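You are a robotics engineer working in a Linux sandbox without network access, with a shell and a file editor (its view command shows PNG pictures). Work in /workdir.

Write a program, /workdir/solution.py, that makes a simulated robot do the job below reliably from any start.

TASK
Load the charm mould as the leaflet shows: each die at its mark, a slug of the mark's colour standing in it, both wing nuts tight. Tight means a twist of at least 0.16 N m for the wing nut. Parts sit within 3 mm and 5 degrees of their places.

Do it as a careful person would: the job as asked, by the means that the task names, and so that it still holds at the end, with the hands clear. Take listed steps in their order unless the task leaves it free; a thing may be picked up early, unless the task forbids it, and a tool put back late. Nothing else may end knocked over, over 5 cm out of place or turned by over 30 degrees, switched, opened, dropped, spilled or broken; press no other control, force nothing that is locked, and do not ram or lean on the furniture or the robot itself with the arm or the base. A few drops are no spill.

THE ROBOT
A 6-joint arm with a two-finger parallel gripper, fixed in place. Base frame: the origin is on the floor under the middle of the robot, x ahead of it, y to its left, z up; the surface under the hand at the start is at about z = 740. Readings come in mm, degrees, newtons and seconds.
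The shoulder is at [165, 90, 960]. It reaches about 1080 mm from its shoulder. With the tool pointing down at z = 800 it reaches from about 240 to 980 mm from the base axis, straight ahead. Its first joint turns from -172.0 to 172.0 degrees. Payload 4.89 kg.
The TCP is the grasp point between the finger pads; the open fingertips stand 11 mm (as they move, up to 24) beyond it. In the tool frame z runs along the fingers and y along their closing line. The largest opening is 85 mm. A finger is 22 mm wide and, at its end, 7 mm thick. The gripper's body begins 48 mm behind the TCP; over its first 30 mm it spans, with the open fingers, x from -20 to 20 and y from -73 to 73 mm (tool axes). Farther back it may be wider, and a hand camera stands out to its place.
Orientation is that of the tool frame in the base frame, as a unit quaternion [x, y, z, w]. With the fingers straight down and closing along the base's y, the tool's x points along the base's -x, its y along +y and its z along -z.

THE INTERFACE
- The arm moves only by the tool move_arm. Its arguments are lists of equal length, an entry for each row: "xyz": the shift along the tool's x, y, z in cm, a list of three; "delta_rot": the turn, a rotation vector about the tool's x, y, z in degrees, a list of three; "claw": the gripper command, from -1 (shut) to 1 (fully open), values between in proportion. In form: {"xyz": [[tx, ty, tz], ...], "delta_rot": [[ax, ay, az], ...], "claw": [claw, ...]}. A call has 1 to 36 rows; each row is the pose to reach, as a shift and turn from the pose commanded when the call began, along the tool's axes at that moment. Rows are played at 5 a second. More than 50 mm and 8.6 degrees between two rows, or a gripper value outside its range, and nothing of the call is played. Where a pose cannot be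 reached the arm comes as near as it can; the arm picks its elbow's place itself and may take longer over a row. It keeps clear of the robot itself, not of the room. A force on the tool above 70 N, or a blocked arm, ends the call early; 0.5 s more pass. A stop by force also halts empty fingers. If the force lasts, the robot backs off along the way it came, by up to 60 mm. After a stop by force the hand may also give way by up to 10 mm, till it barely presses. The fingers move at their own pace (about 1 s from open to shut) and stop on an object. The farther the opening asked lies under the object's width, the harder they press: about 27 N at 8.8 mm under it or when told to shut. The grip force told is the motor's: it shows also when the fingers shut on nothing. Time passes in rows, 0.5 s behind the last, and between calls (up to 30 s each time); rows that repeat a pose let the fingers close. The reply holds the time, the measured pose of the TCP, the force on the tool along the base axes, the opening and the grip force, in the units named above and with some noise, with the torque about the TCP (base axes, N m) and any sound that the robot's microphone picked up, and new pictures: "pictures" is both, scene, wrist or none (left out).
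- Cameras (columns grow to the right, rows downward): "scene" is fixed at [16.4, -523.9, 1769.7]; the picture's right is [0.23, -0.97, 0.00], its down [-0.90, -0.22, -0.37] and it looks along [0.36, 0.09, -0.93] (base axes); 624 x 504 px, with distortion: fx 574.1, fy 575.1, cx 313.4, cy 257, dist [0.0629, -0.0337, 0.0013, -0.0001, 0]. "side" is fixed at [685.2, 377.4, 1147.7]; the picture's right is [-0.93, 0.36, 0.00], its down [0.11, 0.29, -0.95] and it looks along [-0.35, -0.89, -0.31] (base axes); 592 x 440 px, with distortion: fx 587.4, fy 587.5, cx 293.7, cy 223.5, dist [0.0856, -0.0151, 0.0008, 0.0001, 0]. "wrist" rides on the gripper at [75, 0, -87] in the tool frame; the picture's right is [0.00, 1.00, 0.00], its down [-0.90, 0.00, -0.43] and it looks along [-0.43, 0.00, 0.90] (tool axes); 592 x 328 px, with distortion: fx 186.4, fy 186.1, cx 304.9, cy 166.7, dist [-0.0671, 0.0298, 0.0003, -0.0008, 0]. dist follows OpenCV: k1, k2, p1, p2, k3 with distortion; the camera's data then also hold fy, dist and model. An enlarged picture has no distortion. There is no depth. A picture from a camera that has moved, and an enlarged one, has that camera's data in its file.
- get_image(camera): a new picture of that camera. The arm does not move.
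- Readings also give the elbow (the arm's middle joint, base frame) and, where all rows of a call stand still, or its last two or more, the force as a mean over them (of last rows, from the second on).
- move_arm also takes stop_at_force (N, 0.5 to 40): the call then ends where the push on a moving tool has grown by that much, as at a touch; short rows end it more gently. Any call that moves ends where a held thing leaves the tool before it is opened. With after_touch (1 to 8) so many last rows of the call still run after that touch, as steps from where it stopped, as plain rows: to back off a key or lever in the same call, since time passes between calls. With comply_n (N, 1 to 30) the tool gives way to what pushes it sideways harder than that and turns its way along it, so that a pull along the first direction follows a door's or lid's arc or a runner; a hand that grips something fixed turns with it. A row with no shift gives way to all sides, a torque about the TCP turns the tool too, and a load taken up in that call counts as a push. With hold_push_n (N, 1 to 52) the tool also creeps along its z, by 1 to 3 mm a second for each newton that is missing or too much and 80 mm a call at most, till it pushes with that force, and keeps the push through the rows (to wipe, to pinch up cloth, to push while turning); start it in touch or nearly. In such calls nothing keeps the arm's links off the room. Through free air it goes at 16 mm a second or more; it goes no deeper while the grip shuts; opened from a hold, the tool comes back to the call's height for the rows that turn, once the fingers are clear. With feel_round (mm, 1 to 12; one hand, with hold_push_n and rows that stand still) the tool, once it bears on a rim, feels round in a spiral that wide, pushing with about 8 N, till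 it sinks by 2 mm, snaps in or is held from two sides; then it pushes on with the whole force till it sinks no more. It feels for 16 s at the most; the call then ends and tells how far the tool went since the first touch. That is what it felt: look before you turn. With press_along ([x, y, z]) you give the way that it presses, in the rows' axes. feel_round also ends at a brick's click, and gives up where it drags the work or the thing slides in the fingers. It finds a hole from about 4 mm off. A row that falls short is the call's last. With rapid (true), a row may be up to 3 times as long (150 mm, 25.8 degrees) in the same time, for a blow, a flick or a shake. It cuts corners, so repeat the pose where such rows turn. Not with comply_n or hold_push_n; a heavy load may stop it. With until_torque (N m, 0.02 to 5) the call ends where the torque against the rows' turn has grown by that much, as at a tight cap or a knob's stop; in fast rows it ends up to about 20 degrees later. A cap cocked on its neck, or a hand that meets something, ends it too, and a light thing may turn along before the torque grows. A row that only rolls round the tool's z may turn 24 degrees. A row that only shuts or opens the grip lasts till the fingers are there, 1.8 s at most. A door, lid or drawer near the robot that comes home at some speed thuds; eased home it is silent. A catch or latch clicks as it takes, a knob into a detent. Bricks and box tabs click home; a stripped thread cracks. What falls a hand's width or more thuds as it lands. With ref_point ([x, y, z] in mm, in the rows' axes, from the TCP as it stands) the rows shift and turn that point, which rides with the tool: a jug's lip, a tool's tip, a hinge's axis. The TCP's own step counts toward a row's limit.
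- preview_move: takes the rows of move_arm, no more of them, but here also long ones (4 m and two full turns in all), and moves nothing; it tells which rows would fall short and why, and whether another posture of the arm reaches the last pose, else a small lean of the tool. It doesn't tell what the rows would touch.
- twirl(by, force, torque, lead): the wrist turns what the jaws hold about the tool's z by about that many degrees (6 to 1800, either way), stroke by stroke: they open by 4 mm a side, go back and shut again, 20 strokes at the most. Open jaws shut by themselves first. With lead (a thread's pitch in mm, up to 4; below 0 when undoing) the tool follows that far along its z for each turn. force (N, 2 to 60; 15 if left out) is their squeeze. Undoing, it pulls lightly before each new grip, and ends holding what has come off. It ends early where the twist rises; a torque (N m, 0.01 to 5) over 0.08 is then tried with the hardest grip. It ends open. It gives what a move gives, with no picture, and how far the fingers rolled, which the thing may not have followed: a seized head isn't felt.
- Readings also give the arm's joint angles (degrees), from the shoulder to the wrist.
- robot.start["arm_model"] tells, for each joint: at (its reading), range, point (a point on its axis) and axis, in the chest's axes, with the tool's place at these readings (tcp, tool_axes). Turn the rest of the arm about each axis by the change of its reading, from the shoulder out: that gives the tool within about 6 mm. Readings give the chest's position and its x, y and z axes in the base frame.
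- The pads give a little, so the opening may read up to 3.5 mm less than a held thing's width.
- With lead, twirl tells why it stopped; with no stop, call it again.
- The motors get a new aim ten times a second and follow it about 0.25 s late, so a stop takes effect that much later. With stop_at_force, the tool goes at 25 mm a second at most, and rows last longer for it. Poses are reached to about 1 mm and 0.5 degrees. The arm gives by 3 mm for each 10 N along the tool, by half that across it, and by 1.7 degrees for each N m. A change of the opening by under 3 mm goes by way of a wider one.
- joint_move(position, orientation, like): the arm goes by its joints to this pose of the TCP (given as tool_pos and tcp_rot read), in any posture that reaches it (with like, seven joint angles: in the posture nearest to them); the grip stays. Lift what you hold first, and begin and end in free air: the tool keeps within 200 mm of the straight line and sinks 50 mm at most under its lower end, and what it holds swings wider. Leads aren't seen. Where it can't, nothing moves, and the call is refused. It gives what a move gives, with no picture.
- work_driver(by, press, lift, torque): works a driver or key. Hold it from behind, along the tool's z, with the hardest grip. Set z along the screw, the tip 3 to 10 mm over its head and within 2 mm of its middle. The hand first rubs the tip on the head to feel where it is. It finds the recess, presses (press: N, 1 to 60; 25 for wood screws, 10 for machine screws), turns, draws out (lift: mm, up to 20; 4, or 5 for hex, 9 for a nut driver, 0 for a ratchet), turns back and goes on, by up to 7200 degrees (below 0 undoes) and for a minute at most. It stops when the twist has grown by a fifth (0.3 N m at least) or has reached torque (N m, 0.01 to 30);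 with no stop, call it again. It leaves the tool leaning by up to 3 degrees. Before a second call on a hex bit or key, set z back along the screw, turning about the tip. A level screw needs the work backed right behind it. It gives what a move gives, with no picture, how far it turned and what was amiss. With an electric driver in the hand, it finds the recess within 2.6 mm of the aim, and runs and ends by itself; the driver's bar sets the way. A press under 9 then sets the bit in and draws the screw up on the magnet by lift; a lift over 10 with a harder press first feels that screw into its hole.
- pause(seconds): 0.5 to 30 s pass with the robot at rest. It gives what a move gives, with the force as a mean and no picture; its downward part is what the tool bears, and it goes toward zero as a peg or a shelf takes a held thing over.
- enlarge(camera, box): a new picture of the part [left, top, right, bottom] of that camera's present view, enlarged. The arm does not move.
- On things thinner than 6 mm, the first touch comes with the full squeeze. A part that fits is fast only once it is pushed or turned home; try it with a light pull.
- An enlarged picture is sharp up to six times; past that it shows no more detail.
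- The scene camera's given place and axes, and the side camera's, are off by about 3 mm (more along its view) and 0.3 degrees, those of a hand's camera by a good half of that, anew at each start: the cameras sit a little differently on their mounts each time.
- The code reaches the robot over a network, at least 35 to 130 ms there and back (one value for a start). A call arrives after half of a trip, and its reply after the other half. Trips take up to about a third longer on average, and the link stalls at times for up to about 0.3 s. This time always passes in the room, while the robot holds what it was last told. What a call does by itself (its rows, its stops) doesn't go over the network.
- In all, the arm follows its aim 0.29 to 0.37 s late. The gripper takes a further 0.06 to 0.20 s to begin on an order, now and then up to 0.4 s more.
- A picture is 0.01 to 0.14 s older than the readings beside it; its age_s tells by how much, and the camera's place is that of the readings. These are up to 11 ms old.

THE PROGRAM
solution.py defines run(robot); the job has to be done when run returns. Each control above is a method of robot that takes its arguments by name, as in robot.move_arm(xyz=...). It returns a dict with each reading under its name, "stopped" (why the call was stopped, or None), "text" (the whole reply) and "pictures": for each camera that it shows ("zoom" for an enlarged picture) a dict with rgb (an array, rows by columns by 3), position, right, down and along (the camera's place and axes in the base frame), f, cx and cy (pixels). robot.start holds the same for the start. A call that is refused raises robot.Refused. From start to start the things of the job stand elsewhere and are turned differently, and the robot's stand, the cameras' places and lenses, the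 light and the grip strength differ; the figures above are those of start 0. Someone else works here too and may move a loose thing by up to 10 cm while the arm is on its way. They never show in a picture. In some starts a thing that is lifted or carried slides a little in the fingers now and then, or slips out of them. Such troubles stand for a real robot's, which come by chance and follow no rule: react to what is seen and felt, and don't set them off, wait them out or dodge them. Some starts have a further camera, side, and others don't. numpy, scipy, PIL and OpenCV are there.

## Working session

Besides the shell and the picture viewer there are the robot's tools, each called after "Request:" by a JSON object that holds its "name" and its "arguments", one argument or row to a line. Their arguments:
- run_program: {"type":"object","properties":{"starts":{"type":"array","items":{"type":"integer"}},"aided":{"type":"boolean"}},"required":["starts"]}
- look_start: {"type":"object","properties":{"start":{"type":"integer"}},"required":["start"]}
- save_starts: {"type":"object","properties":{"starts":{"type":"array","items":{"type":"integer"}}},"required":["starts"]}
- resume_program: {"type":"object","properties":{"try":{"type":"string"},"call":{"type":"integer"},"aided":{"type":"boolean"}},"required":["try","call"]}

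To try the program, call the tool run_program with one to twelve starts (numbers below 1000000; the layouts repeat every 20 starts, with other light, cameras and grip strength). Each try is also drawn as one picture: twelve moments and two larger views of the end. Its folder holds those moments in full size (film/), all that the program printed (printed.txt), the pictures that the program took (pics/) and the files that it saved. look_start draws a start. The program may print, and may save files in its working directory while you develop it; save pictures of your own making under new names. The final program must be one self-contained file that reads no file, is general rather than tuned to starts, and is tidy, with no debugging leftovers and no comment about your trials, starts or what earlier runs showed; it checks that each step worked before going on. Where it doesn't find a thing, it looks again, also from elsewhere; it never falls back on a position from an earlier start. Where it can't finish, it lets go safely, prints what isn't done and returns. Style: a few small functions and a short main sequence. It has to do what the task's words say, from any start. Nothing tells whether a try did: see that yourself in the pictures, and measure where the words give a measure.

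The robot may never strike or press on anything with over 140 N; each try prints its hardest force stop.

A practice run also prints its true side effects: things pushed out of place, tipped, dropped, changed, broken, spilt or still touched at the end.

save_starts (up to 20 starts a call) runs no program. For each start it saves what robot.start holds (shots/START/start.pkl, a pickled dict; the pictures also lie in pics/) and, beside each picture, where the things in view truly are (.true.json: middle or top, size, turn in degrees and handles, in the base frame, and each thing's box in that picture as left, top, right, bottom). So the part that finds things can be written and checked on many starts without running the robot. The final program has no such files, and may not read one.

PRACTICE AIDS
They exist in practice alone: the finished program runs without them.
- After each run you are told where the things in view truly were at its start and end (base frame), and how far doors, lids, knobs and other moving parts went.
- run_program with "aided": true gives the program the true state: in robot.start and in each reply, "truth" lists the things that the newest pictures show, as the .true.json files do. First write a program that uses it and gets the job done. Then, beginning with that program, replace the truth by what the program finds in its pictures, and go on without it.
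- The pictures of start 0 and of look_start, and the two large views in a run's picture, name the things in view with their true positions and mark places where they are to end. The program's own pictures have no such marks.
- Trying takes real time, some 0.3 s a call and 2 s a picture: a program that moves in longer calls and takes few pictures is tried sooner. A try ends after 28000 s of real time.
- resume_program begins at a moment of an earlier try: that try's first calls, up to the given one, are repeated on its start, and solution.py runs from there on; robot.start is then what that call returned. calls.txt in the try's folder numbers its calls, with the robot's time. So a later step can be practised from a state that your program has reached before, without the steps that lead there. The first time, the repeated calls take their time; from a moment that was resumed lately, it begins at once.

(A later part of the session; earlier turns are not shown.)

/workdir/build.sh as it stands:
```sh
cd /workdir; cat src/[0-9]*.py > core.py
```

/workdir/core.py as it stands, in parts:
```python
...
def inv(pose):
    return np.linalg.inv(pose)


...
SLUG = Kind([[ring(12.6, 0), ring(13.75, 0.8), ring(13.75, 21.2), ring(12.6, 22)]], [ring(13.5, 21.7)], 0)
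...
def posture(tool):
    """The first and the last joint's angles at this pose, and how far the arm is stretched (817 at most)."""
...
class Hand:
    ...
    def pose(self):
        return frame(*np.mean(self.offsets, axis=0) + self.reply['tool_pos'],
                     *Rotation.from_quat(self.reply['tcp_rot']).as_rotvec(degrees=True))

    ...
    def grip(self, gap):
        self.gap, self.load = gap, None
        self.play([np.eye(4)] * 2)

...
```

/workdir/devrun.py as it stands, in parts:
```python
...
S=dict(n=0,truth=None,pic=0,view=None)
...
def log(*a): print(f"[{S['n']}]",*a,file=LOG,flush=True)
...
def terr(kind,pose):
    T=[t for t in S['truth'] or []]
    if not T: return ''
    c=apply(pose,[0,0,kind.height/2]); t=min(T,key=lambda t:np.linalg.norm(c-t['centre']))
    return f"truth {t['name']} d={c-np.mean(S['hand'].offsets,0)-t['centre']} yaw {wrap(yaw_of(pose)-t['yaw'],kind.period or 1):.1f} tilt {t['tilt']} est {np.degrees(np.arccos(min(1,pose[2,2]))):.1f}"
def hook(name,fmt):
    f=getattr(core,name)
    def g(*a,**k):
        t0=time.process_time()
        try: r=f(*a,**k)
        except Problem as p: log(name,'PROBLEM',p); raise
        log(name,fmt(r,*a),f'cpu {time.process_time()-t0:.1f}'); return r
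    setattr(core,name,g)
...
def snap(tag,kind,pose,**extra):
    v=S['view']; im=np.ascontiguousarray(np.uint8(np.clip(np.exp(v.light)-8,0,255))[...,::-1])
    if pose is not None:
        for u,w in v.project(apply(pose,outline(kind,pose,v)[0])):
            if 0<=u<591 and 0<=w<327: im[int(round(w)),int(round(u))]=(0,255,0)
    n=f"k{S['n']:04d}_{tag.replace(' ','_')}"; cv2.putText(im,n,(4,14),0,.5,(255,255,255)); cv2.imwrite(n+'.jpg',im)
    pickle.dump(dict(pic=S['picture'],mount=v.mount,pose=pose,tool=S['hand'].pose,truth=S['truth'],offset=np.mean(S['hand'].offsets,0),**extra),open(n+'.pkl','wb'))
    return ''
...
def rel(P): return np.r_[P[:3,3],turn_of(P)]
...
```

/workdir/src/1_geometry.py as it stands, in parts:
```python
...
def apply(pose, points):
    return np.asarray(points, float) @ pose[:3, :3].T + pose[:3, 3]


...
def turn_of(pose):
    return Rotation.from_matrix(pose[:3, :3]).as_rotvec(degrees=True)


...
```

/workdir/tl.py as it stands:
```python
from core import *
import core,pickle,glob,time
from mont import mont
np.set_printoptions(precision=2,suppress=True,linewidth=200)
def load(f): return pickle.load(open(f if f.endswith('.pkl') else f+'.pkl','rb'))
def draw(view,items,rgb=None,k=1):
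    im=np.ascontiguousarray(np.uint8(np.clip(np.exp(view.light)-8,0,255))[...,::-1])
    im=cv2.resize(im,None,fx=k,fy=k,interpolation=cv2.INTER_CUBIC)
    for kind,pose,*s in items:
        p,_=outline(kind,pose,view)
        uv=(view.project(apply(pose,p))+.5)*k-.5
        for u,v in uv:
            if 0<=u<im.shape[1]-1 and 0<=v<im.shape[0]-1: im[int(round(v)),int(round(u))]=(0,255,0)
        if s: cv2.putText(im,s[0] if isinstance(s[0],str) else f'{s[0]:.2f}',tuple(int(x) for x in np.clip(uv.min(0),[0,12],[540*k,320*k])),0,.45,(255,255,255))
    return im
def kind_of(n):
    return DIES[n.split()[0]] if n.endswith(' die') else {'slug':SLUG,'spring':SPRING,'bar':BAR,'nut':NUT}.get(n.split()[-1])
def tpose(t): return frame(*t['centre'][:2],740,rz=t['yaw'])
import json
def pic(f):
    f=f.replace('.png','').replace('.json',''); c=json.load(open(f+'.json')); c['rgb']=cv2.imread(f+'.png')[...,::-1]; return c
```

```bash
cd /workdir && cat src/5_handle.py; cat devsol.py devrun.py hooks.py rep.py
```

```text
# ---------------------------------------------------------------- taking and placing

class Load:
    """What is in the fingers: its kind, the grip, the tool's pitch on it, and its pose in the tool's frame."""

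    def __init__(self, kind, grip, pitch, pose):
        self.kind, self.grip, self.pitch, self.gripped, self.pose = kind, grip, pitch, pose, pose

    def tool(self, place):
        """The tool's pose that puts the part at that place, with the fingers across the mould where that is free."""
        period = self.kind.period
        yaws = np.arange(0, 360, period or 180) + (0 if period else yaw_of(place) - yaw_of(place @ inv(self.pose)))
        return min((place @ frame(rz=yaw) @ inv(self.pose) for yaw in yaws), key=lambda tool: abs(posture(tool)[1]))


def choose_grip(bench, kind, pose, tried):
    """The grip, pitch and tool pose that keep the hand clearest of other things."""
    options = []
    for grip in GRIPS[kind]:
        points, weights = hand_points(grip.width + 10)
        tools = [(pose @ grip.tool(yaw, pitch), pitch) for yaw in grip.yaws for pitch in grip.pitches]
        tools = [(tool, pitch) for tool, pitch in tools if abs(posture(tool)[1]) < 165 and posture(tool)[2] < 800]
        if tools:
            touches = bench.blocked(np.array([apply(tool, points) for tool, _ in tools]), [apply(pose, kind.points)])
            for (tool, pitch), touch in zip(tools, touches @ weights):
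                again = sum(np.linalg.norm(turn_of(inv(tool) @ old)) < 25 and apart(tool, old) < 4 for old in tried)
                strain = (3 + abs(pitch) / 15) * bool(pitch) + abs(posture(tool)[1]) / 200
                options.append((touch + grip.cost + strain + 3 * again, grip, pitch, tool))
    if not options:
        raise Problem('it is out of reach')
    return min(options, key=lambda option: option[0])[1:]


def take(bench, part, kind, pose):
    """Shut the fingers on the part that was seen at this pose, after a last look from just above it."""
    hand = bench.hand
    grip, pitch, tool = choose_grip(bench, kind, pose, part.tried)
    hand.gap = grip.width + 10
    hand.travel(tool)
    part.tried.append(tool)
    hand.descend(frame(z=45 - grip.tips) @ tool, 2)
    seen, now = look_closely(hand, part, pose) or (None, None)
    if seen is not kind or apart(now, pose) > 7:
        raise Problem('it has been moved')
    now = now @ frame(rz=wrap(yaw_of(now) - yaw_of(pose), kind.period or 1) - yaw_of(now) + yaw_of(pose))
    tool = now @ inv(pose) @ tool
    hand.settle(frame(z=kind.height + 4 - grip.tips) @ tool)
    hand.descend(tool)
    hand.grip(0)
    if abs(hand.width - grip.width + 0.7) > 2.5:
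        hand.grip(grip.width + 10)
        raise Problem('the fingers did not shut on it')
    held = inv(hand.pose) @ now
    held[1, 3] -= apply(held, [0, 0, kind.height / 2])[1]
    hand.load = Load(kind, grip, pitch, held)
    part.tried.pop()


def measure(hand):
    """See how far the part has slid down in the fingers."""
    kind, pose = hand.load.kind, hand.pose @ hand.load.gripped
    view, freedom = hand.look_at(kind, pose, 12), [0.25, 0.25, 1, 0, 0, 0.3 * bool(kind.period)]
    fits = [fit(kind, frame(z=-slide) @ pose, [view], freedom, reaches=(1.2, 0.8, 0.6)) for slide in range(-2, 9, 2)]
    hand.load.pose = inv(hand.pose) @ max(fits, key=lambda f: f[1] + 0.05 * (apart(f[0], pose) < 1.2))[0]


def set_down(bench):
    """Put the held part on a free piece of table, where it can be gripped afresh."""
    hand, load = bench.hand, bench.hand.load
    bench.overview(bench.mould @ downward(0, -60, 250, -90))
    spots = [bench.mould @ frame(x, y) for x in range(-200, 201, 25) for y in (-115, -140, -165)]
    spots = [spot for spot in spots if 350 < np.linalg.norm(spot[:2, 3] - SHOULDER[:2]) < 800]
    room = np.linspace(-1, 1, 41)[:, None, None] * [load.kind.radius + 45, 0, 0] + [(0, y, 5) for y in range(-55, 56, 5)]
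    crowding = bench.blocked(np.array([apply(spot, room.reshape(-1, 3)) for spot in spots])).sum(axis=1)
    spot = spots[np.argmin(crowding + [apart(spot, bench.mould) / 100 for spot in spots])]
    tool = min((spot @ downward(yaw=yaw, pitch=load.pitch + load.grip.swing) for yaw in ALONG),
               key=lambda tool: abs(posture(tool)[1]))
    points = apply(tool @ load.pose, load.kind.points)
    tool = frame(*spot[:3, 3] - [*points.mean(axis=0)[:2], points[:, 2].min()]) @ tool
    hand.travel(tool)
    hand.descend(frame(z=16) @ tool, 3)
    hand.move(frame(z=-8) @ tool, step=2, stop_at_force=3)
    hand.press(2)
    hand.grip(load.grip.width + 10)


def insert(bench, part):
    """Bring the held part over its seat and let it down. True if it rests there."""
    hand, load = bench.hand, bench.hand.load
    seat, depth = bench.mould @ part.seat, part.entry - part.seat[2, 3]
    hand.travel(load.tool(seat))
    hand.descend(frame(z=depth + 16) @ load.tool(seat), 2)
    measure(hand)
    hand.descend(frame(z=depth + (7 if part.kind is NUT else 4)) @ load.tool(seat), 0.5)
    for left in range(4, -1, -1):
        hand.move(at_height(hand.pose, load.tool(seat)[2, 3] + 1), step=3, stop_at_force=6)
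        hand.press(4)
        if part.kind is NUT:
            return start_thread(hand)
        if abs((hand.pose @ load.pose - seat)[2, 3]) > 2.5:
            measure(hand)
        *aside, above = (hand.pose @ load.pose - seat)[:3, 3]
        if above < 2.5 and (part.kind is not SLUG or np.hypot(*aside) < 0.8 or not left):
            return True
        if above < 2.5:
            hand.move(frame(z=2) @ hand.pose)
            hand.settle(frame(z=2) @ load.tool(seat), 0.5)
        elif abs(above - depth) < 3:
            hand.press(8, feel_round=3)
        else:
            hand.move(frame(*0.15 * hand.feel()[:2], 1) @ hand.pose)
    return False


# ---------------------------------------------------------------- the wing nuts

PITCH, SNUG, TIGHT = 1.25, 0.1, 0.28


def is_threaded(hand):
    """Pull lightly on the nut. True if the stud holds it."""
    height = hand.pose[2, 3]
    for _ in range(8):
        hand.move(frame(z=1.5) @ hand.pose)
        if hand.feel()[2] < -4:
            return True
        if hand.pose[2, 3] > height + 5:
            break
    return False


def start_thread(hand):
    """Turn the nut that rests on its stud. True if the thread has taken it."""
    hand.roll(90, step=8, hold_push_n=3)
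    return is_threaded(hand)


def take_wings(bench, nut):
    """Shut the fingers flat on the wings of the nut, with the wrist wound back."""
    hand = bench.hand
    tool = min((nut @ Grip(ALONG, 4, 11.5).tool(yaw, 0) for yaw in ALONG), key=lambda t: abs(posture(t)[1] + 75))
    if apart(hand.pose, tool) > 20:
        hand.gap = 50
        hand.travel(tool)
        hand.descend(frame(z=15) @ tool, 2)
    hand.move(tool)
    hand.settle(tool)
    hand.grip(0)
    if not 1.5 < hand.width < 6.5:
        hand.grip(50)
        raise Problem('the fingers did not shut on its wings')


def wring(hand, twist):
    """Turn on in small steps. True once the wrist feels that twist, False if the nut runs free."""
    for step in range(25):
        felt = np.mean([hand.feel()[3] for _ in range(3)])
        if felt > twist or (step > 3 and felt < 0.05):
            return felt > twist
        hand.roll(np.clip((TIGHT - felt) * 40, 1.5, 8))
    return False


def screw(bench, part, twist):
    """Spin the nut down in half turns till it bears, and on to that twist."""
    hand = bench.hand
    for _ in range(18):
        take_wings(bench, bench.mould @ part.seat)
        before = posture(hand.pose)[1]
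        bears = part.seated or not hand.roll(100 - before, PITCH * (100 - before) / 360, step=8, until_torque=0.1)
        done = bears and wring(hand, twist)
        turned = posture(hand.pose)[1] - before
        part.seat = frame(z=-PITCH * turned / 360) @ part.seat @ frame(rz=-turned)
        hand.grip(50)
        if done:
            return
    raise Problem(f'the {part.name} does not get tight')


# ---------------------------------------------------------------- the job

def install(bench, part, kind, pose):
    """Take the part from where it was seen to its seat, or else to a place where it can be gripped better."""
    hand, raised = bench.hand, pose[2, 3] - TABLE
    take(bench, part, kind, pose)
    if not (kind is NUT and raised > 90 and is_threaded(hand)):
        if not hand.load.grip.fits or hand.load.pitch or raised > 5:
            return set_down(bench)
        if not any(insert(bench, part) for _ in range(3)):
            raise Problem('it does not go home')
    hand.grip(50 if kind is NUT else hand.load.grip.width + 8)
    if kind is NUT:
        part.seat = frame(*part.seat[:3, 3], rz=yaw_of(inv(bench.mould) @ hand.pose))
        screw(bench, part, SNUG)
        part.seated = True


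def load_mould(bench):
    """Fit the first part that is not in its seat, till all are. Slugs are checked anew till the bar covers them."""
    while part := next((part for part in bench.parts if not part.seated), None):
        part.attempts += 1
        found = find(bench, part) if part.attempts <= 10 else None
        if not found:
            raise Problem(f'the {part.name} was not found, or could not be fitted')
        try:
            install(bench, part, *found)
        except Problem as problem:
            print(f'{part.name}: {problem}')
            let_go(bench)
        slugs = [other for other in bench.parts if other.kind is SLUG and other.seated and part.kind is SLUG]
        inspect(bench, slugs + [part] * (part.kind is not NUT))


def let_go(bench):
    """Put down what is still in the fingers."""
    for _ in range(3):
        try:
            if bench.hand.load:
                set_down(bench)
        except Problem as problem:
            print(f'While putting a part down: {problem}')


def run(robot):
    bench = Bench(Hand(robot))
    try:
        bench.mould = find_mould(bench)
        bench.parts = list_parts(calibrate(bench))
        for x, y in bench.stations[:0:-1]:
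            bench.overview(bench.mould @ downward(x, y, 290, -90))
        load_mould(bench)
        for nut in bench.parts[-2:]:
            screw(bench, nut, TIGHT)
        print('The mould is loaded.')
    except Problem as problem:
        print(f'Not done: {problem}. Not fitted:', ', '.join(part.name for part in bench.parts if not part.seated))
    bench.hand.rise(TABLE + 250)
import sys; sys.path.insert(0,"/workdir")
from devrun import run
"dev wrapper: logs calls and estimates against the truth"
import sys,time,pickle,traceback; sys.path.insert(0,'/workdir')
import numpy as np, cv2
import core
from core import *
np.set_printoptions(precision=2,suppress=True,linewidth=250)
S=dict(n=0,truth=None,pic=0,view=None)
LOG=open('log.txt','w')
def log(*a): print(f"[{S['n']}]",*a,file=LOG,flush=True)
class R:
    def __init__(s,r): s.r=r; s.start=r.start; s.Refused=r.Refused
    def __getattr__(s,k):
        def f(**kw):
            r=getattr(s.r,k)(**kw); S['n']+=1
            if r.get('truth'): S['truth']=r['truth']
            if 'tool_pos' in r:
                ex={a:b for a,b in kw.items() if a not in('xyz','delta_rot','claw')}
                print(f"    [{S['n']}] {k} {len(kw.get('xyz',[]))} {ex} t{r['t']} {r['tool_pos']} j6 {r['joint angles'][-1]} F{r.get('mean force',r['force'])} T{r['wrist_torque']} g{r['finger_gap']} {(r['stopped'] or '')[:110]}",*[r[q] for q in r if 'sound' in q or 'hear' in q],file=LOG,flush=True)
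            return r
        return f
def terr(kind,pose):
    T=[t for t in S['truth'] or []]
    if not T: return ''
    c=apply(pose,[0,0,kind.height/2]); t=min(T,key=lambda t:np.linalg.norm(c-t['centre']))
    return f"truth {t['name']} d={c-np.mean(S['hand'].offsets,0)-t['centre']} yaw {wrap(yaw_of(pose)-t['yaw'],kind.period or 1):.1f} tilt {t['tilt']} est {np.degrees(np.arccos(min(1,pose[2,2]))):.1f}"
def hook(name,fmt):
    f=getattr(core,name)
    def g(*a,**k):
        t0=time.process_time()
        try: r=f(*a,**k)
        except Problem as p: log(name,'PROBLEM',p); raise
        log(name,fmt(r,*a),f'cpu {time.process_time()-t0:.1f}'); return r
    setattr(core,name,g)
_fit=core.fit
def fit2(kind,pose,views,*a,**k):
    r=_fit(kind,pose,views,*a,**k); S['fit']=(r[0],r[1],views[0]); S.setdefault('sc',[]).append(round(float(r[1]),2)); return r
core.fit=fit2
def snap(tag,kind,pose,**extra):
    v=S['view']; im=np.ascontiguousarray(np.uint8(np.clip(np.exp(v.light)-8,0,255))[...,::-1])
    if pose is not None:
        for u,w in v.project(apply(pose,outline(kind,pose,v)[0])):
            if 0<=u<591 and 0<=w<327: im[int(round(w)),int(round(u))]=(0,255,0)
    n=f"k{S['n']:04d}_{tag.replace(' ','_')}"; cv2.putText(im,n,(4,14),0,.5,(255,255,255)); cv2.imwrite(n+'.jpg',im)
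    pickle.dump(dict(pic=S['picture'],mount=v.mount,pose=pose,tool=S['hand'].pose,truth=S['truth'],offset=np.mean(S['hand'].offsets,0),**extra),open(n+'.pkl','wb'))
    return ''
_V=core.View.__init__
def V2(s,p,m): _V(s,p,m); S['view']=s; S['picture']=p
core.View.__init__=V2
_H=core.Hand.__init__
def H2(s,r): _H(s,r); S['hand']=s
core.Hand.__init__=H2
def rel(P): return np.r_[P[:3,3],turn_of(P)]
exec(open('/workdir/hooks.py').read())
def run(robot,main=None):
    t0=time.time()
    try: (main or core.run)(R(robot))
    except Exception: traceback.print_exc(file=sys.stdout)
    log('end real',round(time.time()-t0),'cpu',round(time.process_time()))
hook('find_mould',lambda r,b:f"{rel(r)} score {S['sc'][-1]}")
hook('calibrate',lambda r,b:f"{[(a,round(float(h))) for a,h in r]} {rel(b.mould)} mount {rel(b.hand.mount)}")
hook('look_closely',lambda r,h,p,g,*a:f"{p.name} {None if r is None else rel(r)} {S['sc'][-2:]} {terr(p.kind,S['fit'][0] if r is None else r)}"+snap('close '+p.name,p.kind,S['fit'][0] if r is None else r))
hook('choose_grip',lambda r,b,p,P,t:f"{p.name} w{r[0].width} tips {r[0].tips} fits {r[0].fits} roll {posture(r[1])[1]:.0f} stretch {posture(r[1])[2]:.0f} lean {np.degrees(np.arccos(-r[1][2,2]*.99999)):.0f} at {apply(inv(b.mould),P[:3,3]).round()}")
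def dh(r,held,k):
    c=[0,0,k.height/2]; return np.r_[apply(r,c)-apply(held,c),turn_of(r@inv(held))[1]].round(1)
def tin(h,p,held):
    if not S['truth']: return ''
    c=apply(h.pose@held,[0,0,p.kind.height/2]); t=min(S['truth'],key=lambda t:np.linalg.norm(c-t['centre']))
    return f"TRUE_IN {apply(inv(h.pose),t['centre']+np.mean(h.offsets,0)).round(1)}"
_m=core.measure
def m2(h):
    held=h.load.pose; _m(h); L=h.load; p=L.part
    log('measure',f"{p.name} change {dh(L.pose,held,p.kind)} {S['sc'][-2:]} {terr(p.kind,h.pose@L.pose)} {tin(h,p,L.pose)}"+snap('held '+p.name,p.kind,h.pose@L.pose,held=held,width=L.grip.width))
core.measure=m2
hook('insert',lambda r,b:r)
hook('inspect',lambda r,b:f"{rel(b.mould)}")
hook('is_seated',lambda r,b,p,s:f"{p.name} {r} {S['sc'][-1]} {rel(inv(b.mould@s)@S['fit'][0])} {terr(p.kind,S['fit'][0])}"+snap('seat '+p.name,p.kind,S['fit'][0]))
hook('run_down',lambda r,b,n:f"{rel(inv(b.mould)@r)}")
for n in('set_down','tighten','start_thread','pick'): hook(n,lambda r,*a:r)
"compact report of run folders"
import sys,re,glob
import numpy as np
for d in sys.argv[1:]:
    L=open(d+'/log.txt').read().splitlines(); print('==',d,L[-1][:60]); last=None; prev={}; grip=None
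    for i,l in enumerate(L):
        s=re.sub(r' +',' ',re.sub(r'cpu [\d.]+$','',l)).replace('move_arm','mv')
        if l.startswith(' '):
            if 'left the tool' in l or re.search('thud|crack|click',l):
                print('  SLIP',s[:120]); print('     after',re.sub(' +',' ',[x for x in L[:i] if x.startswith(' ')][-1])[:90])
            elif 'feel_round' in l: print('  feel',re.sub(r"\{.*\}",'',s)[:150])
            continue
        if 'PROBLEM' in l or 'False' in l or 'set_down' in l or ('look_closely' in l and 'None' in l): print('  ',s[:200])
        elif 'choose_grip' in l and ('lean 0' not in l or re.search('tips 1[45]',l)): print('  ',s[:200])
        elif 'measure' in l:
            ch=np.array(re.search(r'change \[(.*?)\]',l)[1].split(),float); m=re.search(r'd=\[(.*?)\]',l)
            e=np.array(m[1].split(),float) if m else np.zeros(3)
            if np.abs(ch[:3]).max()>1.8 or abs(ch[3])>3 or np.abs(e).max()>1.7: print('  ',s[:200])
```

```bash
cd /workdir && cat > hooks.py <<'EOF'
def kname(k):
    for n in('SLUG','SPRING','BAR','NUT','FALLEN_SLUG','FALLEN_SPRING','FALLEN_NUT'):
        if getattr(core,n) is k: return n
    return 'DIE'
hook('find_mould',lambda r,b:f"{rel(r)} score {S['sc'][-1]}")
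hook('calibrate',lambda r,b:f"{[(a,round(float(h))) for a,h in r]} {rel(b.mould)} mount {rel(b.hand.mount)}")
_loc=core.locate
def loc2(*a,**k):
    r=_loc(*a,**k); S.setdefault('loc',[]).append(r); return r
core.locate=loc2
def f_close(r,h,p,g,*a):
    L=S['loc'][-len(p.kinds):]; best=max(L,key=lambda x:x[0]); k,P=r or best[1:]
    return f"{p.name} {None if r is None else kname(k)} {rel(P)} sc {[round(float(x[0]),2) for x in L]} {terr(k,P)}"+snap('close '+p.name,k,P,guess=g)
hook('look_closely',f_close)
hook('choose_grip',lambda r,b,k,P,t:f"{kname(k)} w{r[0].width} tips {r[0].tips} fits {r[0].fits} roll {posture(r[2])[1]:.0f} stretch {posture(r[2])[2]:.0f} lean {r[1]} at {apply(inv(b.mould),P[:3,3]).round()}")
def dh(r,held,k):
    c=[0,0,k.height/2]; return np.r_[apply(r,c)-apply(held,c),turn_of(r@inv(held))[1]].round(1)
_m=core.measure
def m2(h):
    held=h.load.pose; _m(h); L=h.load; k=L.kind
    log('measure',f"{kname(k)} change {dh(L.pose,held,k)} {max(S['sc'][-6:])} {terr(k,h.pose@L.pose)}"+snap('held '+kname(k),k,h.pose@L.pose,held=held,width=L.grip.width))
core.measure=m2
hook('insert',lambda r,b,p:f"{p.name} {r}")
_i=core.inspect
def i2(b,parts):
    fits=[]; f0=core.fit
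    def f1(*a,**k): r=f0(*a,**k); fits.append(r); return r
    core.fit=f1
    try: _i(b,parts)
    finally: core.fit=f0
    for p,(P,sc) in zip(parts,fits[-len(parts):]):
        log('inspect',p.name,p.seated,round(float(sc),2),rel(inv(b.mould@p.seat)@P),terr(p.kind,P))
    if parts: snap('seat '+parts[-1].name,parts[-1].kind,fits[-1][0],mould=b.mould,seated=[p.name for p in b.parts if p.seated])
    else: snap('seat',SLUG,None,mould=b.mould,seated=[p.name for p in b.parts if p.seated])
core.inspect=i2
hook('screw',lambda r,b,p,t:f"{p.name} {t} {rel(p.seat)}")
hook('wring',lambda r,h,t:f"{t} {'done' if r else 'free'} T{h.reply['wrist_torque']}")
for n in('set_down','start_thread','take'): hook(n,lambda r,*a:r)
hook('find',lambda r,b,p:f"{p.name} {'found' if r else 'None'}")
EOF
sh build.sh && cp devsol.py solution.py && python3 -c "
import devrun" && ls runs | tail -30; cat t22.py
```

```text
005_start4
006_start4
007_start4
008_start4
009_start4
010_start4
011_start21
011_start22
011_start25
011_start26
011_start27
011_start29
011_start32
011_start34
011_start36
011_start37
012_start25
012_start4
013_start25
013_start4
014_start25
014_start4
015_start40
015_start41
015_start48
015_start56
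015_start57
015_start59
016_start48
016_start57
"posture margins on saved close-ups"
from tl import *
import collections
res=collections.defaultdict(list)
for f in sorted(glob.glob('runs/01[456]_start*/k*close*.pkl')):
    n=f.split('/')[-1]; ks=[SLUG,FALLEN_SLUG] if 'slug' in n else [SPRING,FALLEN_SPRING] if 'spring' in n else [NUT,FALLEN_NUT] if 'nut' in n else None
    if not ks: continue
    D=load(f); g=frame(*D['pose'][:2,3],740); v=View(D['pic'],D['mount'])
    nm='slug' if 'slug' in n else 'spring' if 'spring' in n else 'nut'
    T=[t for t in D['truth'] if nm in t['name'] and np.linalg.norm(t['centre'][:2]-g[:2,3])<5]
    s=[locate(k,g,v,12)[0] for k in ks]
    res[nm,bool(T)].append(s)
for k,r in res.items():
    r=np.array(r); print(k,len(r),'up',np.percentile(r[:,0],[0,50,100]),'fallen',np.percentile(r[:,1],[0,50,100]),'margin',np.sort(r[:,0]-r[:,1])[:4])
```

Request:
{"name": "run_program", "arguments": {
  "starts": [60,61,76,79,65,68,72,74],
  "aided": true
}}

```text
start 60: the program ran to its end; ended at 1101 s after 570 calls; force stops 0; side effects: none; picture: runs/017_start60/film.png
truly, at the start (base frame, mm): flower die middle [517.0, -247.0, 751.0], turned 94.0 degrees; plastic slug middle [153.0, -655.0, 751.0], turned 39.0 degrees; star die middle [415.0, -305.0, 751.0], turned -2.0 degrees; plastic slug middle [351.0, -483.0, 751.0], turned 57.0 degrees; heart die middle [625.0, -276.0, 751.0], turned 141.0 degrees; plastic slug middle [300.0, -667.0, 751.0], turned -18.0 degrees; press bar middle [383.0, -704.0, 749.0], turned -148.0 degrees; die spring middle [252.0, -795.0, 752.0], turned 132.0 degrees; die spring middle [293.0, -525.0, 752.0], turned -62.0 degrees; wing nut middle [370.0, -867.0, 750.0], turned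 -48.0 degrees; wing nut middle [167.0, -618.0, 750.0], turned -37.0 degrees; mould base middle [423.0, -501.0, 792.0], turned -135.0 degrees
truly, at the end (base frame, mm): flower die middle [468.0, -467.0, 765.0], turned -135.0 degrees; plastic slug middle [467.0, -468.0, 781.0], turned -6.0 degrees; star die middle [428.0, -507.0, 765.0], turned -135.0 degrees; plastic slug middle [429.0, -508.0, 781.0], turned -18.0 degrees; heart die middle [389.0, -546.0, 765.0], turned -135.0 degrees; plastic slug middle [389.0, -546.0, 781.0], turned -138.0 degrees; press bar middle [428.0, -506.0, 801.0], turned 45.0 degrees; die spring middle [499.0, -435.0, 822.0], turned 87.0 degrees; die spring middle [357.0, -577.0, 822.0], turned -137.0 degrees; wing nut middle [357.0, -577.0, 846.0], turned -135.0 degrees; wing nut middle [499.0, -436.0, 846.0], turned -165.0 degrees; mould base middle [423.0, -502.0, 792.0], turned -135.0 degrees; leaflet middle [636.0, -713.0, 873.0], turned -135.0 degrees
The mould is loaded.

start 61: the program ran to its end; ended at 1134 s after 619 calls; force stops 0; side effects: none; picture: runs/017_start61/film.png
truly, at the start (base frame, mm): flower die middle [791.0, -393.0, 751.0], turned -26.0 degrees; plastic slug middle [298.0, -640.0, 751.0], turned -172.0 degrees; star die middle [702.0, -324.0, 751.0], turned -20.0 degrees; plastic slug middle [536.0, -714.0, 751.0], turned 116.0 degrees; heart die middle [791.0, -495.0, 751.0], turned 85.0 degrees; plastic slug middle [475.0, -714.0, 751.0], turned 104.0 degrees; press bar middle [659.0, -630.0, 749.0], turned -111.0 degrees; die spring middle [401.0, -538.0, 752.0], turned 137.0 degrees; die spring middle [526.0, -433.0, 752.0], turned 15.0 degrees; wing nut middle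 [433.0, -887.0, 750.0], turned 0.0 degrees; wing nut middle [433.0, -684.0, 750.0], turned 30.0 degrees; flower centre middle [764.0, -269.0, 746.0], turned -135.0 degrees; flower centre middle [813.0, -219.0, 746.0], turned -135.0 degrees; ladybird middle [813.0, -318.0, 746.0], turned -105.0 degrees; flower centre middle [863.0, -170.0, 746.0], turned -135.0 degrees
truly, at the end (base frame, mm): flower die middle [574.0, -502.0, 765.0], turned -135.0 degrees; plastic slug middle [574.0, -502.0, 781.0], turned 128.0 degrees; star die middle [534.0, -542.0, 765.0], turned -135.0 degrees; plastic slug middle [534.0, -542.0, 781.0], turned 56.0 degrees; heart die middle [496.0, -581.0, 765.0], turned -135.0 degrees; plastic slug middle [494.0, -580.0, 781.0], turned 74.0 degrees; press bar middle [535.0, -542.0, 801.0], turned -135.0 degrees; die spring middle [606.0, -472.0, 822.0], turned 71.0 degrees; die spring middle [465.0, -613.0, 822.0], turned -57.0 degrees; wing nut middle [464.0, -612.0, 846.0], turned -163.0 degrees; wing nut middle [605.0, -471.0, 846.0], turned 11.0 degrees; mould base middle [530.0, -537.0, 792.0], turned -135.0 degrees; leaflet middle [707.0, -846.0, 873.0], turned -134.0 degrees
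left wing nut: it has been moved
The mould is loaded.

start 76: the program ran to its end; ended at 1152 s after 579 calls; force stops 0; side effects: none; picture: runs/017_start76/film.png
truly, at the start (base frame, mm): flower die middle [642.0, -311.0, 751.0], turned 43.0 degrees; plastic slug middle [382.0, -735.0, 751.0], turned -32.0 degrees; star die middle [454.0, -312.0, 751.0], turned -4.0 degrees; plastic slug middle [436.0, -649.0, 751.0], turned -172.0 degrees; heart die middle [673.0, -576.0, 751.0], turned -23.0 degrees; plastic slug middle [305.0, -667.0, 751.0], turned 164.0 degrees; press bar middle [544.0, -670.0, 749.0], turned -117.0 degrees; die spring middle [396.0, -821.0, 752.0], turned -66.0 degrees; die spring middle [378.0, -446.0, 752.0], turned -141.0 degrees; wing nut middle [347.0, -592.0, 750.0], turned 44.0 degrees; wing nut middle [200.0, -660.0, 750.0], turned -95.0 degrees; flower centre middle [728.0, -234.0, 746.0], turned -135.0 degrees; flower centre middle [778.0, -184.0, 746.0], turned -135.0 degrees; ladybird middle [778.0, -283.0, 746.0], turned -105.0 degrees; flower centre middle [827.0, -135.0, 746.0], turned -135.0 degrees; flower centre middle [827.0, -234.0, 746.0], turned -135.0 degrees
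truly, at the end (base frame, mm): flower die middle [538.0, -467.0, 765.0], turned -135.0 degrees; plastic slug middle [538.0, -468.0, 781.0], turned -155.0 degrees; star die middle [498.0, -507.0, 765.0], turned -135.0 degrees; plastic slug middle [499.0, -507.0, 781.0], turned 127.0 degrees; heart die middle [459.0, -546.0, 765.0], turned -135.0 degrees; plastic slug middle [459.0, -547.0, 781.0], turned 105.0 degrees; press bar middle [498.0, -506.0, 801.0], turned -135.0 degrees; die spring middle [569.0, -436.0, 822.0], turned -156.0 degrees; die spring middle [428.0, -577.0, 822.0], turned 157.0 degrees; wing nut middle [570.0, -436.0, 846.0], turned 43.0 degrees; wing nut middle [428.0, -577.0, 846.0], turned -135.0 degrees; mould base middle [494.0, -502.0, 792.0], turned -135.0 degrees; leaflet middle [673.0, -789.0, 873.0], turned -133.0 degrees
slug for the flower: it has been moved
right wing nut: the hand met something on its way down
The mould is loaded.

start 79: the program ran to its end; ended at 89 s after 56 calls; force stops 0; side effects: none; picture: runs/017_start79/film.png
truly, at the start (base frame, mm): flower die middle [720.0, -479.0, 751.0], turned 152.0 degrees; plastic slug middle [368.0, -676.0, 751.0], turned -149.0 degrees; star die middle [537.0, -325.0, 751.0], turned 113.0 degrees; plastic slug middle [428.0, -652.0, 751.0], turned 122.0 degrees; heart die middle [740.0, -369.0, 751.0], turned 178.0 degrees; plastic slug middle [354.0, -626.0, 751.0], turned 61.0 degrees; press bar middle [609.0, -649.0, 749.0], turned 35.0 degrees; die spring middle [771.0, -557.0, 752.0], turned -162.0 degrees; die spring middle [392.0, -534.0, 752.0], turned -172.0 degrees; wing nut middle [492.0, -757.0, 750.0], turned 163.0 degrees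; wing nut middle [517.0, -813.0, 750.0], turned -113.0 degrees; mould base middle [564.0, -501.0, 792.0], turned -135.0 degrees; flower centre middle [799.0, -234.0, 746.0], turned -135.0 degrees; ladybird middle [848.0, -283.0, 746.0], turned -105.0 degrees; flower centre middle [848.0, -184.0, 746.0], turned -135.0 degrees
truly, at the end (base frame, mm): flower die middle [720.0, -479.0, 751.0], turned 152.0 degrees; plastic slug middle [368.0, -676.0, 751.0], turned -149.0 degrees; star die middle [537.0, -325.0, 751.0], turned 113.0 degrees; plastic slug middle [428.0, -652.0, 751.0], turned 122.0 degrees; heart die middle [740.0, -369.0, 751.0], turned 178.0 degrees; plastic slug middle [354.0, -626.0, 751.0], turned 61.0 degrees; press bar middle [609.0, -649.0, 749.0], turned 35.0 degrees; die spring middle [771.0, -557.0, 752.0], turned -162.0 degrees; die spring middle [392.0, -534.0, 752.0], turned -172.0 degrees; wing nut middle [492.0, -757.0, 750.0], turned 163.0 degrees; wing nut middle [517.0, -813.0, 750.0], turned -113.0 degrees; mould base middle [564.0, -501.0, 792.0], turned -135.0 degrees
Not done: the flower die was not found, or could not be fitted. Not fitted: flower die, star die, heart die, slug for the flower, slug for the star, slug for the heart, press bar, left spring, right spring, left wing nut, right wing nut

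start 65: the program ran to its end; ended at 1329 s after 718 calls; force stops 0; side effects: none; picture: runs/017_start65/film.png
truly, at the start (base frame, mm): flower die middle [593.0, 267.0, 751.0], turned -162.0 degrees; plastic slug middle [493.0, -44.0, 751.0], turned -82.0 degrees; star die middle [519.0, 222.0, 751.0], turned 108.0 degrees; plastic slug middle [732.0, -136.0, 751.0], turned -48.0 degrees; heart die middle [698.0, 357.0, 751.0], turned 64.0 degrees; plastic slug middle [467.0, 13.0, 751.0], turned -87.0 degrees; press bar middle [746.0, 51.0, 749.0], turned -93.0 degrees; die spring middle [511.0, -148.0, 752.0], turned -168.0 degrees; die spring middle [568.0, -101.0, 752.0], turned -157.0 degrees; wing nut middle [675.0, -183.0, 750.0], turned -102.0 degrees; wing nut middle [625.0, -227.0, 750.0], turned 30.0 degrees; flower centre middle [580.0, 450.0, 746.0], turned -90.0 degrees; flower centre middle [580.0, 520.0, 746.0], turned -90.0 degrees
truly, at the end (base frame, mm): flower die middle [611.0, 151.0, 765.0], turned -90.0 degrees; plastic slug middle [612.0, 151.0, 781.0], turned 29.0 degrees; star die middle [611.0, 95.0, 765.0], turned -91.0 degrees; plastic slug middle [611.0, 95.0, 781.0], turned -124.0 degrees; heart die middle [610.0, 39.0, 765.0], turned -90.0 degrees; plastic slug middle [611.0, 39.0, 781.0], turned -163.0 degrees; press bar middle [611.0, 95.0, 801.0], turned 90.0 degrees; die spring middle [611.0, -4.0, 822.0], turned 131.0 degrees; die spring middle [611.0, 196.0, 822.0], turned -37.0 degrees; wing nut middle [611.0, -5.0, 846.0], turned -90.0 degrees; wing nut middle [611.0, 195.0, 846.0], turned 90.0 degrees; mould base middle [604.0, 95.0, 792.0], turned -90.0 degrees; leaflet middle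 [923.0, 39.0, 873.0], turned -89.0 degrees
slug for the star: the hand met something on its way down
slug for the star: the hand met something on its way down
slug for the star: the fingers did not shut on it
slug for the star: it has been moved
slug for the star: it has been moved
slug for the star: it has been moved
The mould is loaded.

start 68: the program ran to its end; ended at 1106 s after 582 calls; force stops 0; side effects: none; picture: runs/017_start68/film.png
truly, at the start (base frame, mm): flower die middle [740.0, -399.0, 751.0], turned -171.0 degrees; plastic slug middle [177.0, -583.0, 751.0], turned -105.0 degrees; star die middle [565.0, -270.0, 751.0], turned -29.0 degrees; plastic slug middle [338.0, -529.0, 751.0], turned -118.0 degrees; heart die middle [663.0, -303.0, 751.0], turned -120.0 degrees; plastic slug middle [341.0, -600.0, 751.0], turned -83.0 degrees; press bar middle [581.0, -554.0, 749.0], turned 39.0 degrees; die spring middle [473.0, -323.0, 752.0], turned 47.0 degrees; die spring middle [403.0, -638.0, 752.0], turned 72.0 degrees; wing nut middle [304.0, -713.0, 750.0], turned -128.0 degrees; wing nut middle [239.0, -773.0, 750.0], turned -34.0 degrees; mould base middle [494.0, -430.0, 792.0], turned -135.0 degrees
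truly, at the end (base frame, mm): flower die middle [538.0, -396.0, 765.0], turned -135.0 degrees; plastic slug middle [538.0, -397.0, 781.0], turned -150.0 degrees; star die middle [498.0, -435.0, 765.0], turned -135.0 degrees; plastic slug middle [498.0, -437.0, 781.0], turned -165.0 degrees; heart die middle [459.0, -475.0, 765.0], turned -135.0 degrees; plastic slug middle [459.0, -474.0, 781.0], turned -114.0 degrees; press bar middle [499.0, -435.0, 801.0], turned -135.0 degrees; die spring middle [569.0, -365.0, 822.0], turned -60.0 degrees; die spring middle [428.0, -506.0, 822.0], turned 8.0 degrees; wing nut middle [570.0, -365.0, 846.0], turned 43.0 degrees; wing nut middle [428.0, -506.0, 846.0], turned -139.0 degrees; mould base middle [494.0, -431.0, 792.0], turned -135.0 degrees; leaflet middle [753.0, -619.0, 873.0], turned -135.0 degrees
press bar: it slipped out of the fingers
right spring: it has been moved
right wing nut: the hand met something on its way down
The mould is loaded.

start 72: the program ran to its end; ended at 1279 s after 717 calls; force stops 0; side effects: none; picture: runs/017_start72/film.png
truly, at the start (base frame, mm): flower die middle [452.0, 284.0, 751.0], turned -137.0 degrees; plastic slug middle [618.0, -238.0, 751.0], turned -80.0 degrees; star die middle [428.0, 192.0, 751.0], turned -19.0 degrees; plastic slug middle [634.0, 52.0, 751.0], turned 179.0 degrees; heart die middle [736.0, 201.0, 751.0], turned -87.0 degrees; plastic slug middle [473.0, -44.0, 751.0], turned -130.0 degrees; press bar middle [568.0, -143.0, 749.0], turned 172.0 degrees; die spring middle [698.0, -62.0, 752.0], turned -72.0 degrees; die spring middle [572.0, -330.0, 752.0], turned -115.0 degrees; wing nut middle [670.0, -255.0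, 750.0], turned -174.0 degrees; wing nut middle [481.0, -257.0, 750.0], turned -103.0 degrees; mould base middle [553.0, 45.0, 792.0], turned -90.0 degrees
truly, at the end (base frame, mm): flower die middle [561.0, 102.0, 765.0], turned -90.0 degrees; plastic slug middle [560.0, 102.0, 781.0], turned -125.0 degrees; star die middle [561.0, 46.0, 765.0], turned -90.0 degrees; plastic slug middle [561.0, 46.0, 781.0], turned 89.0 degrees; heart die middle [561.0, -10.0, 765.0], turned -90.0 degrees; plastic slug middle [561.0, -10.0, 781.0], turned 170.0 degrees; press bar middle [561.0, 46.0, 801.0], turned 90.0 degrees; die spring middle [561.0, -53.0, 822.0], turned -157.0 degrees; die spring middle [561.0, 147.0, 822.0], turned 22.0 degrees; wing nut middle [561.0, -54.0, 846.0], turned 91.0 degrees; wing nut middle [561.0, 146.0, 846.0], turned 46.0 degrees; mould base middle [554.0, 46.0, 792.0], turned -90.0 degrees; leaflet middle [908.0, 66.0, 873.0], turned -94.0 degrees
right wing nut: it has been moved
right wing nut: it has been moved
The mould is loaded.

start 74: the program ran to its end; ended at 117 s after 76 calls; force stops 0; side effects: none; picture: runs/017_start74/film.png
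truly, at the start (base frame, mm): flower die middle [672.0, -165.0, 751.0], turned 14.0 degrees; plastic slug middle [396.0, -470.0, 751.0], turned -81.0 degrees; star die middle [538.0, -168.0, 751.0], turned 1.0 degrees; plastic slug middle [477.0, -592.0, 751.0], turned 168.0 degrees; heart die middle [814.0, -339.0, 751.0], turned 21.0 degrees; plastic slug middle [469.0, -649.0, 751.0], turned -120.0 degrees; press bar middle [759.0, -561.0, 749.0], turned -136.0 degrees; die spring middle [446.0, -497.0, 752.0], turned -178.0 degrees; die spring middle [655.0, -592.0, 752.0], turned 18.0 degrees; wing nut middle [503.0, -712.0, 750.0], turned 132.0 degrees; wing nut middle [359.0, -695.0, 750.0], turned -145.0 degrees; mould base middle [600.0, -465.0, 792.0], turned -135.0 degrees; flower centre middle [834.0, -198.0, 746.0], turned -135.0 degrees
truly, at the end (base frame, mm): flower die middle [642.0, -54.0, 751.0], turned 17.0 degrees; plastic slug middle [396.0, -470.0, 751.0], turned -81.0 degrees; star die middle [538.0, -168.0, 751.0], turned 1.0 degrees; plastic slug middle [477.0, -592.0, 751.0], turned 168.0 degrees; heart die middle [814.0, -339.0, 751.0], turned 21.0 degrees; plastic slug middle [469.0, -649.0, 751.0], turned -120.0 degrees; press bar middle [759.0, -561.0, 749.0], turned -136.0 degrees; die spring middle [446.0, -497.0, 752.0], turned -178.0 degrees; die spring middle [655.0, -592.0, 752.0], turned 18.0 degrees; wing nut middle [503.0, -712.0, 750.0], turned 132.0 degrees; wing nut middle [359.0, -695.0, 750.0], turned -145.0 degrees; mould base middle [600.0, -465.0, 792.0], turned -135.0 degrees
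flower die: it slipped out of the fingers
Not done: the flower die was not found, or could not be fitted. Not fitted: flower die, star die, heart die, slug for the flower, slug for the star, slug for the heart, press bar, left spring, right spring, left wing nut, right wing nut
```

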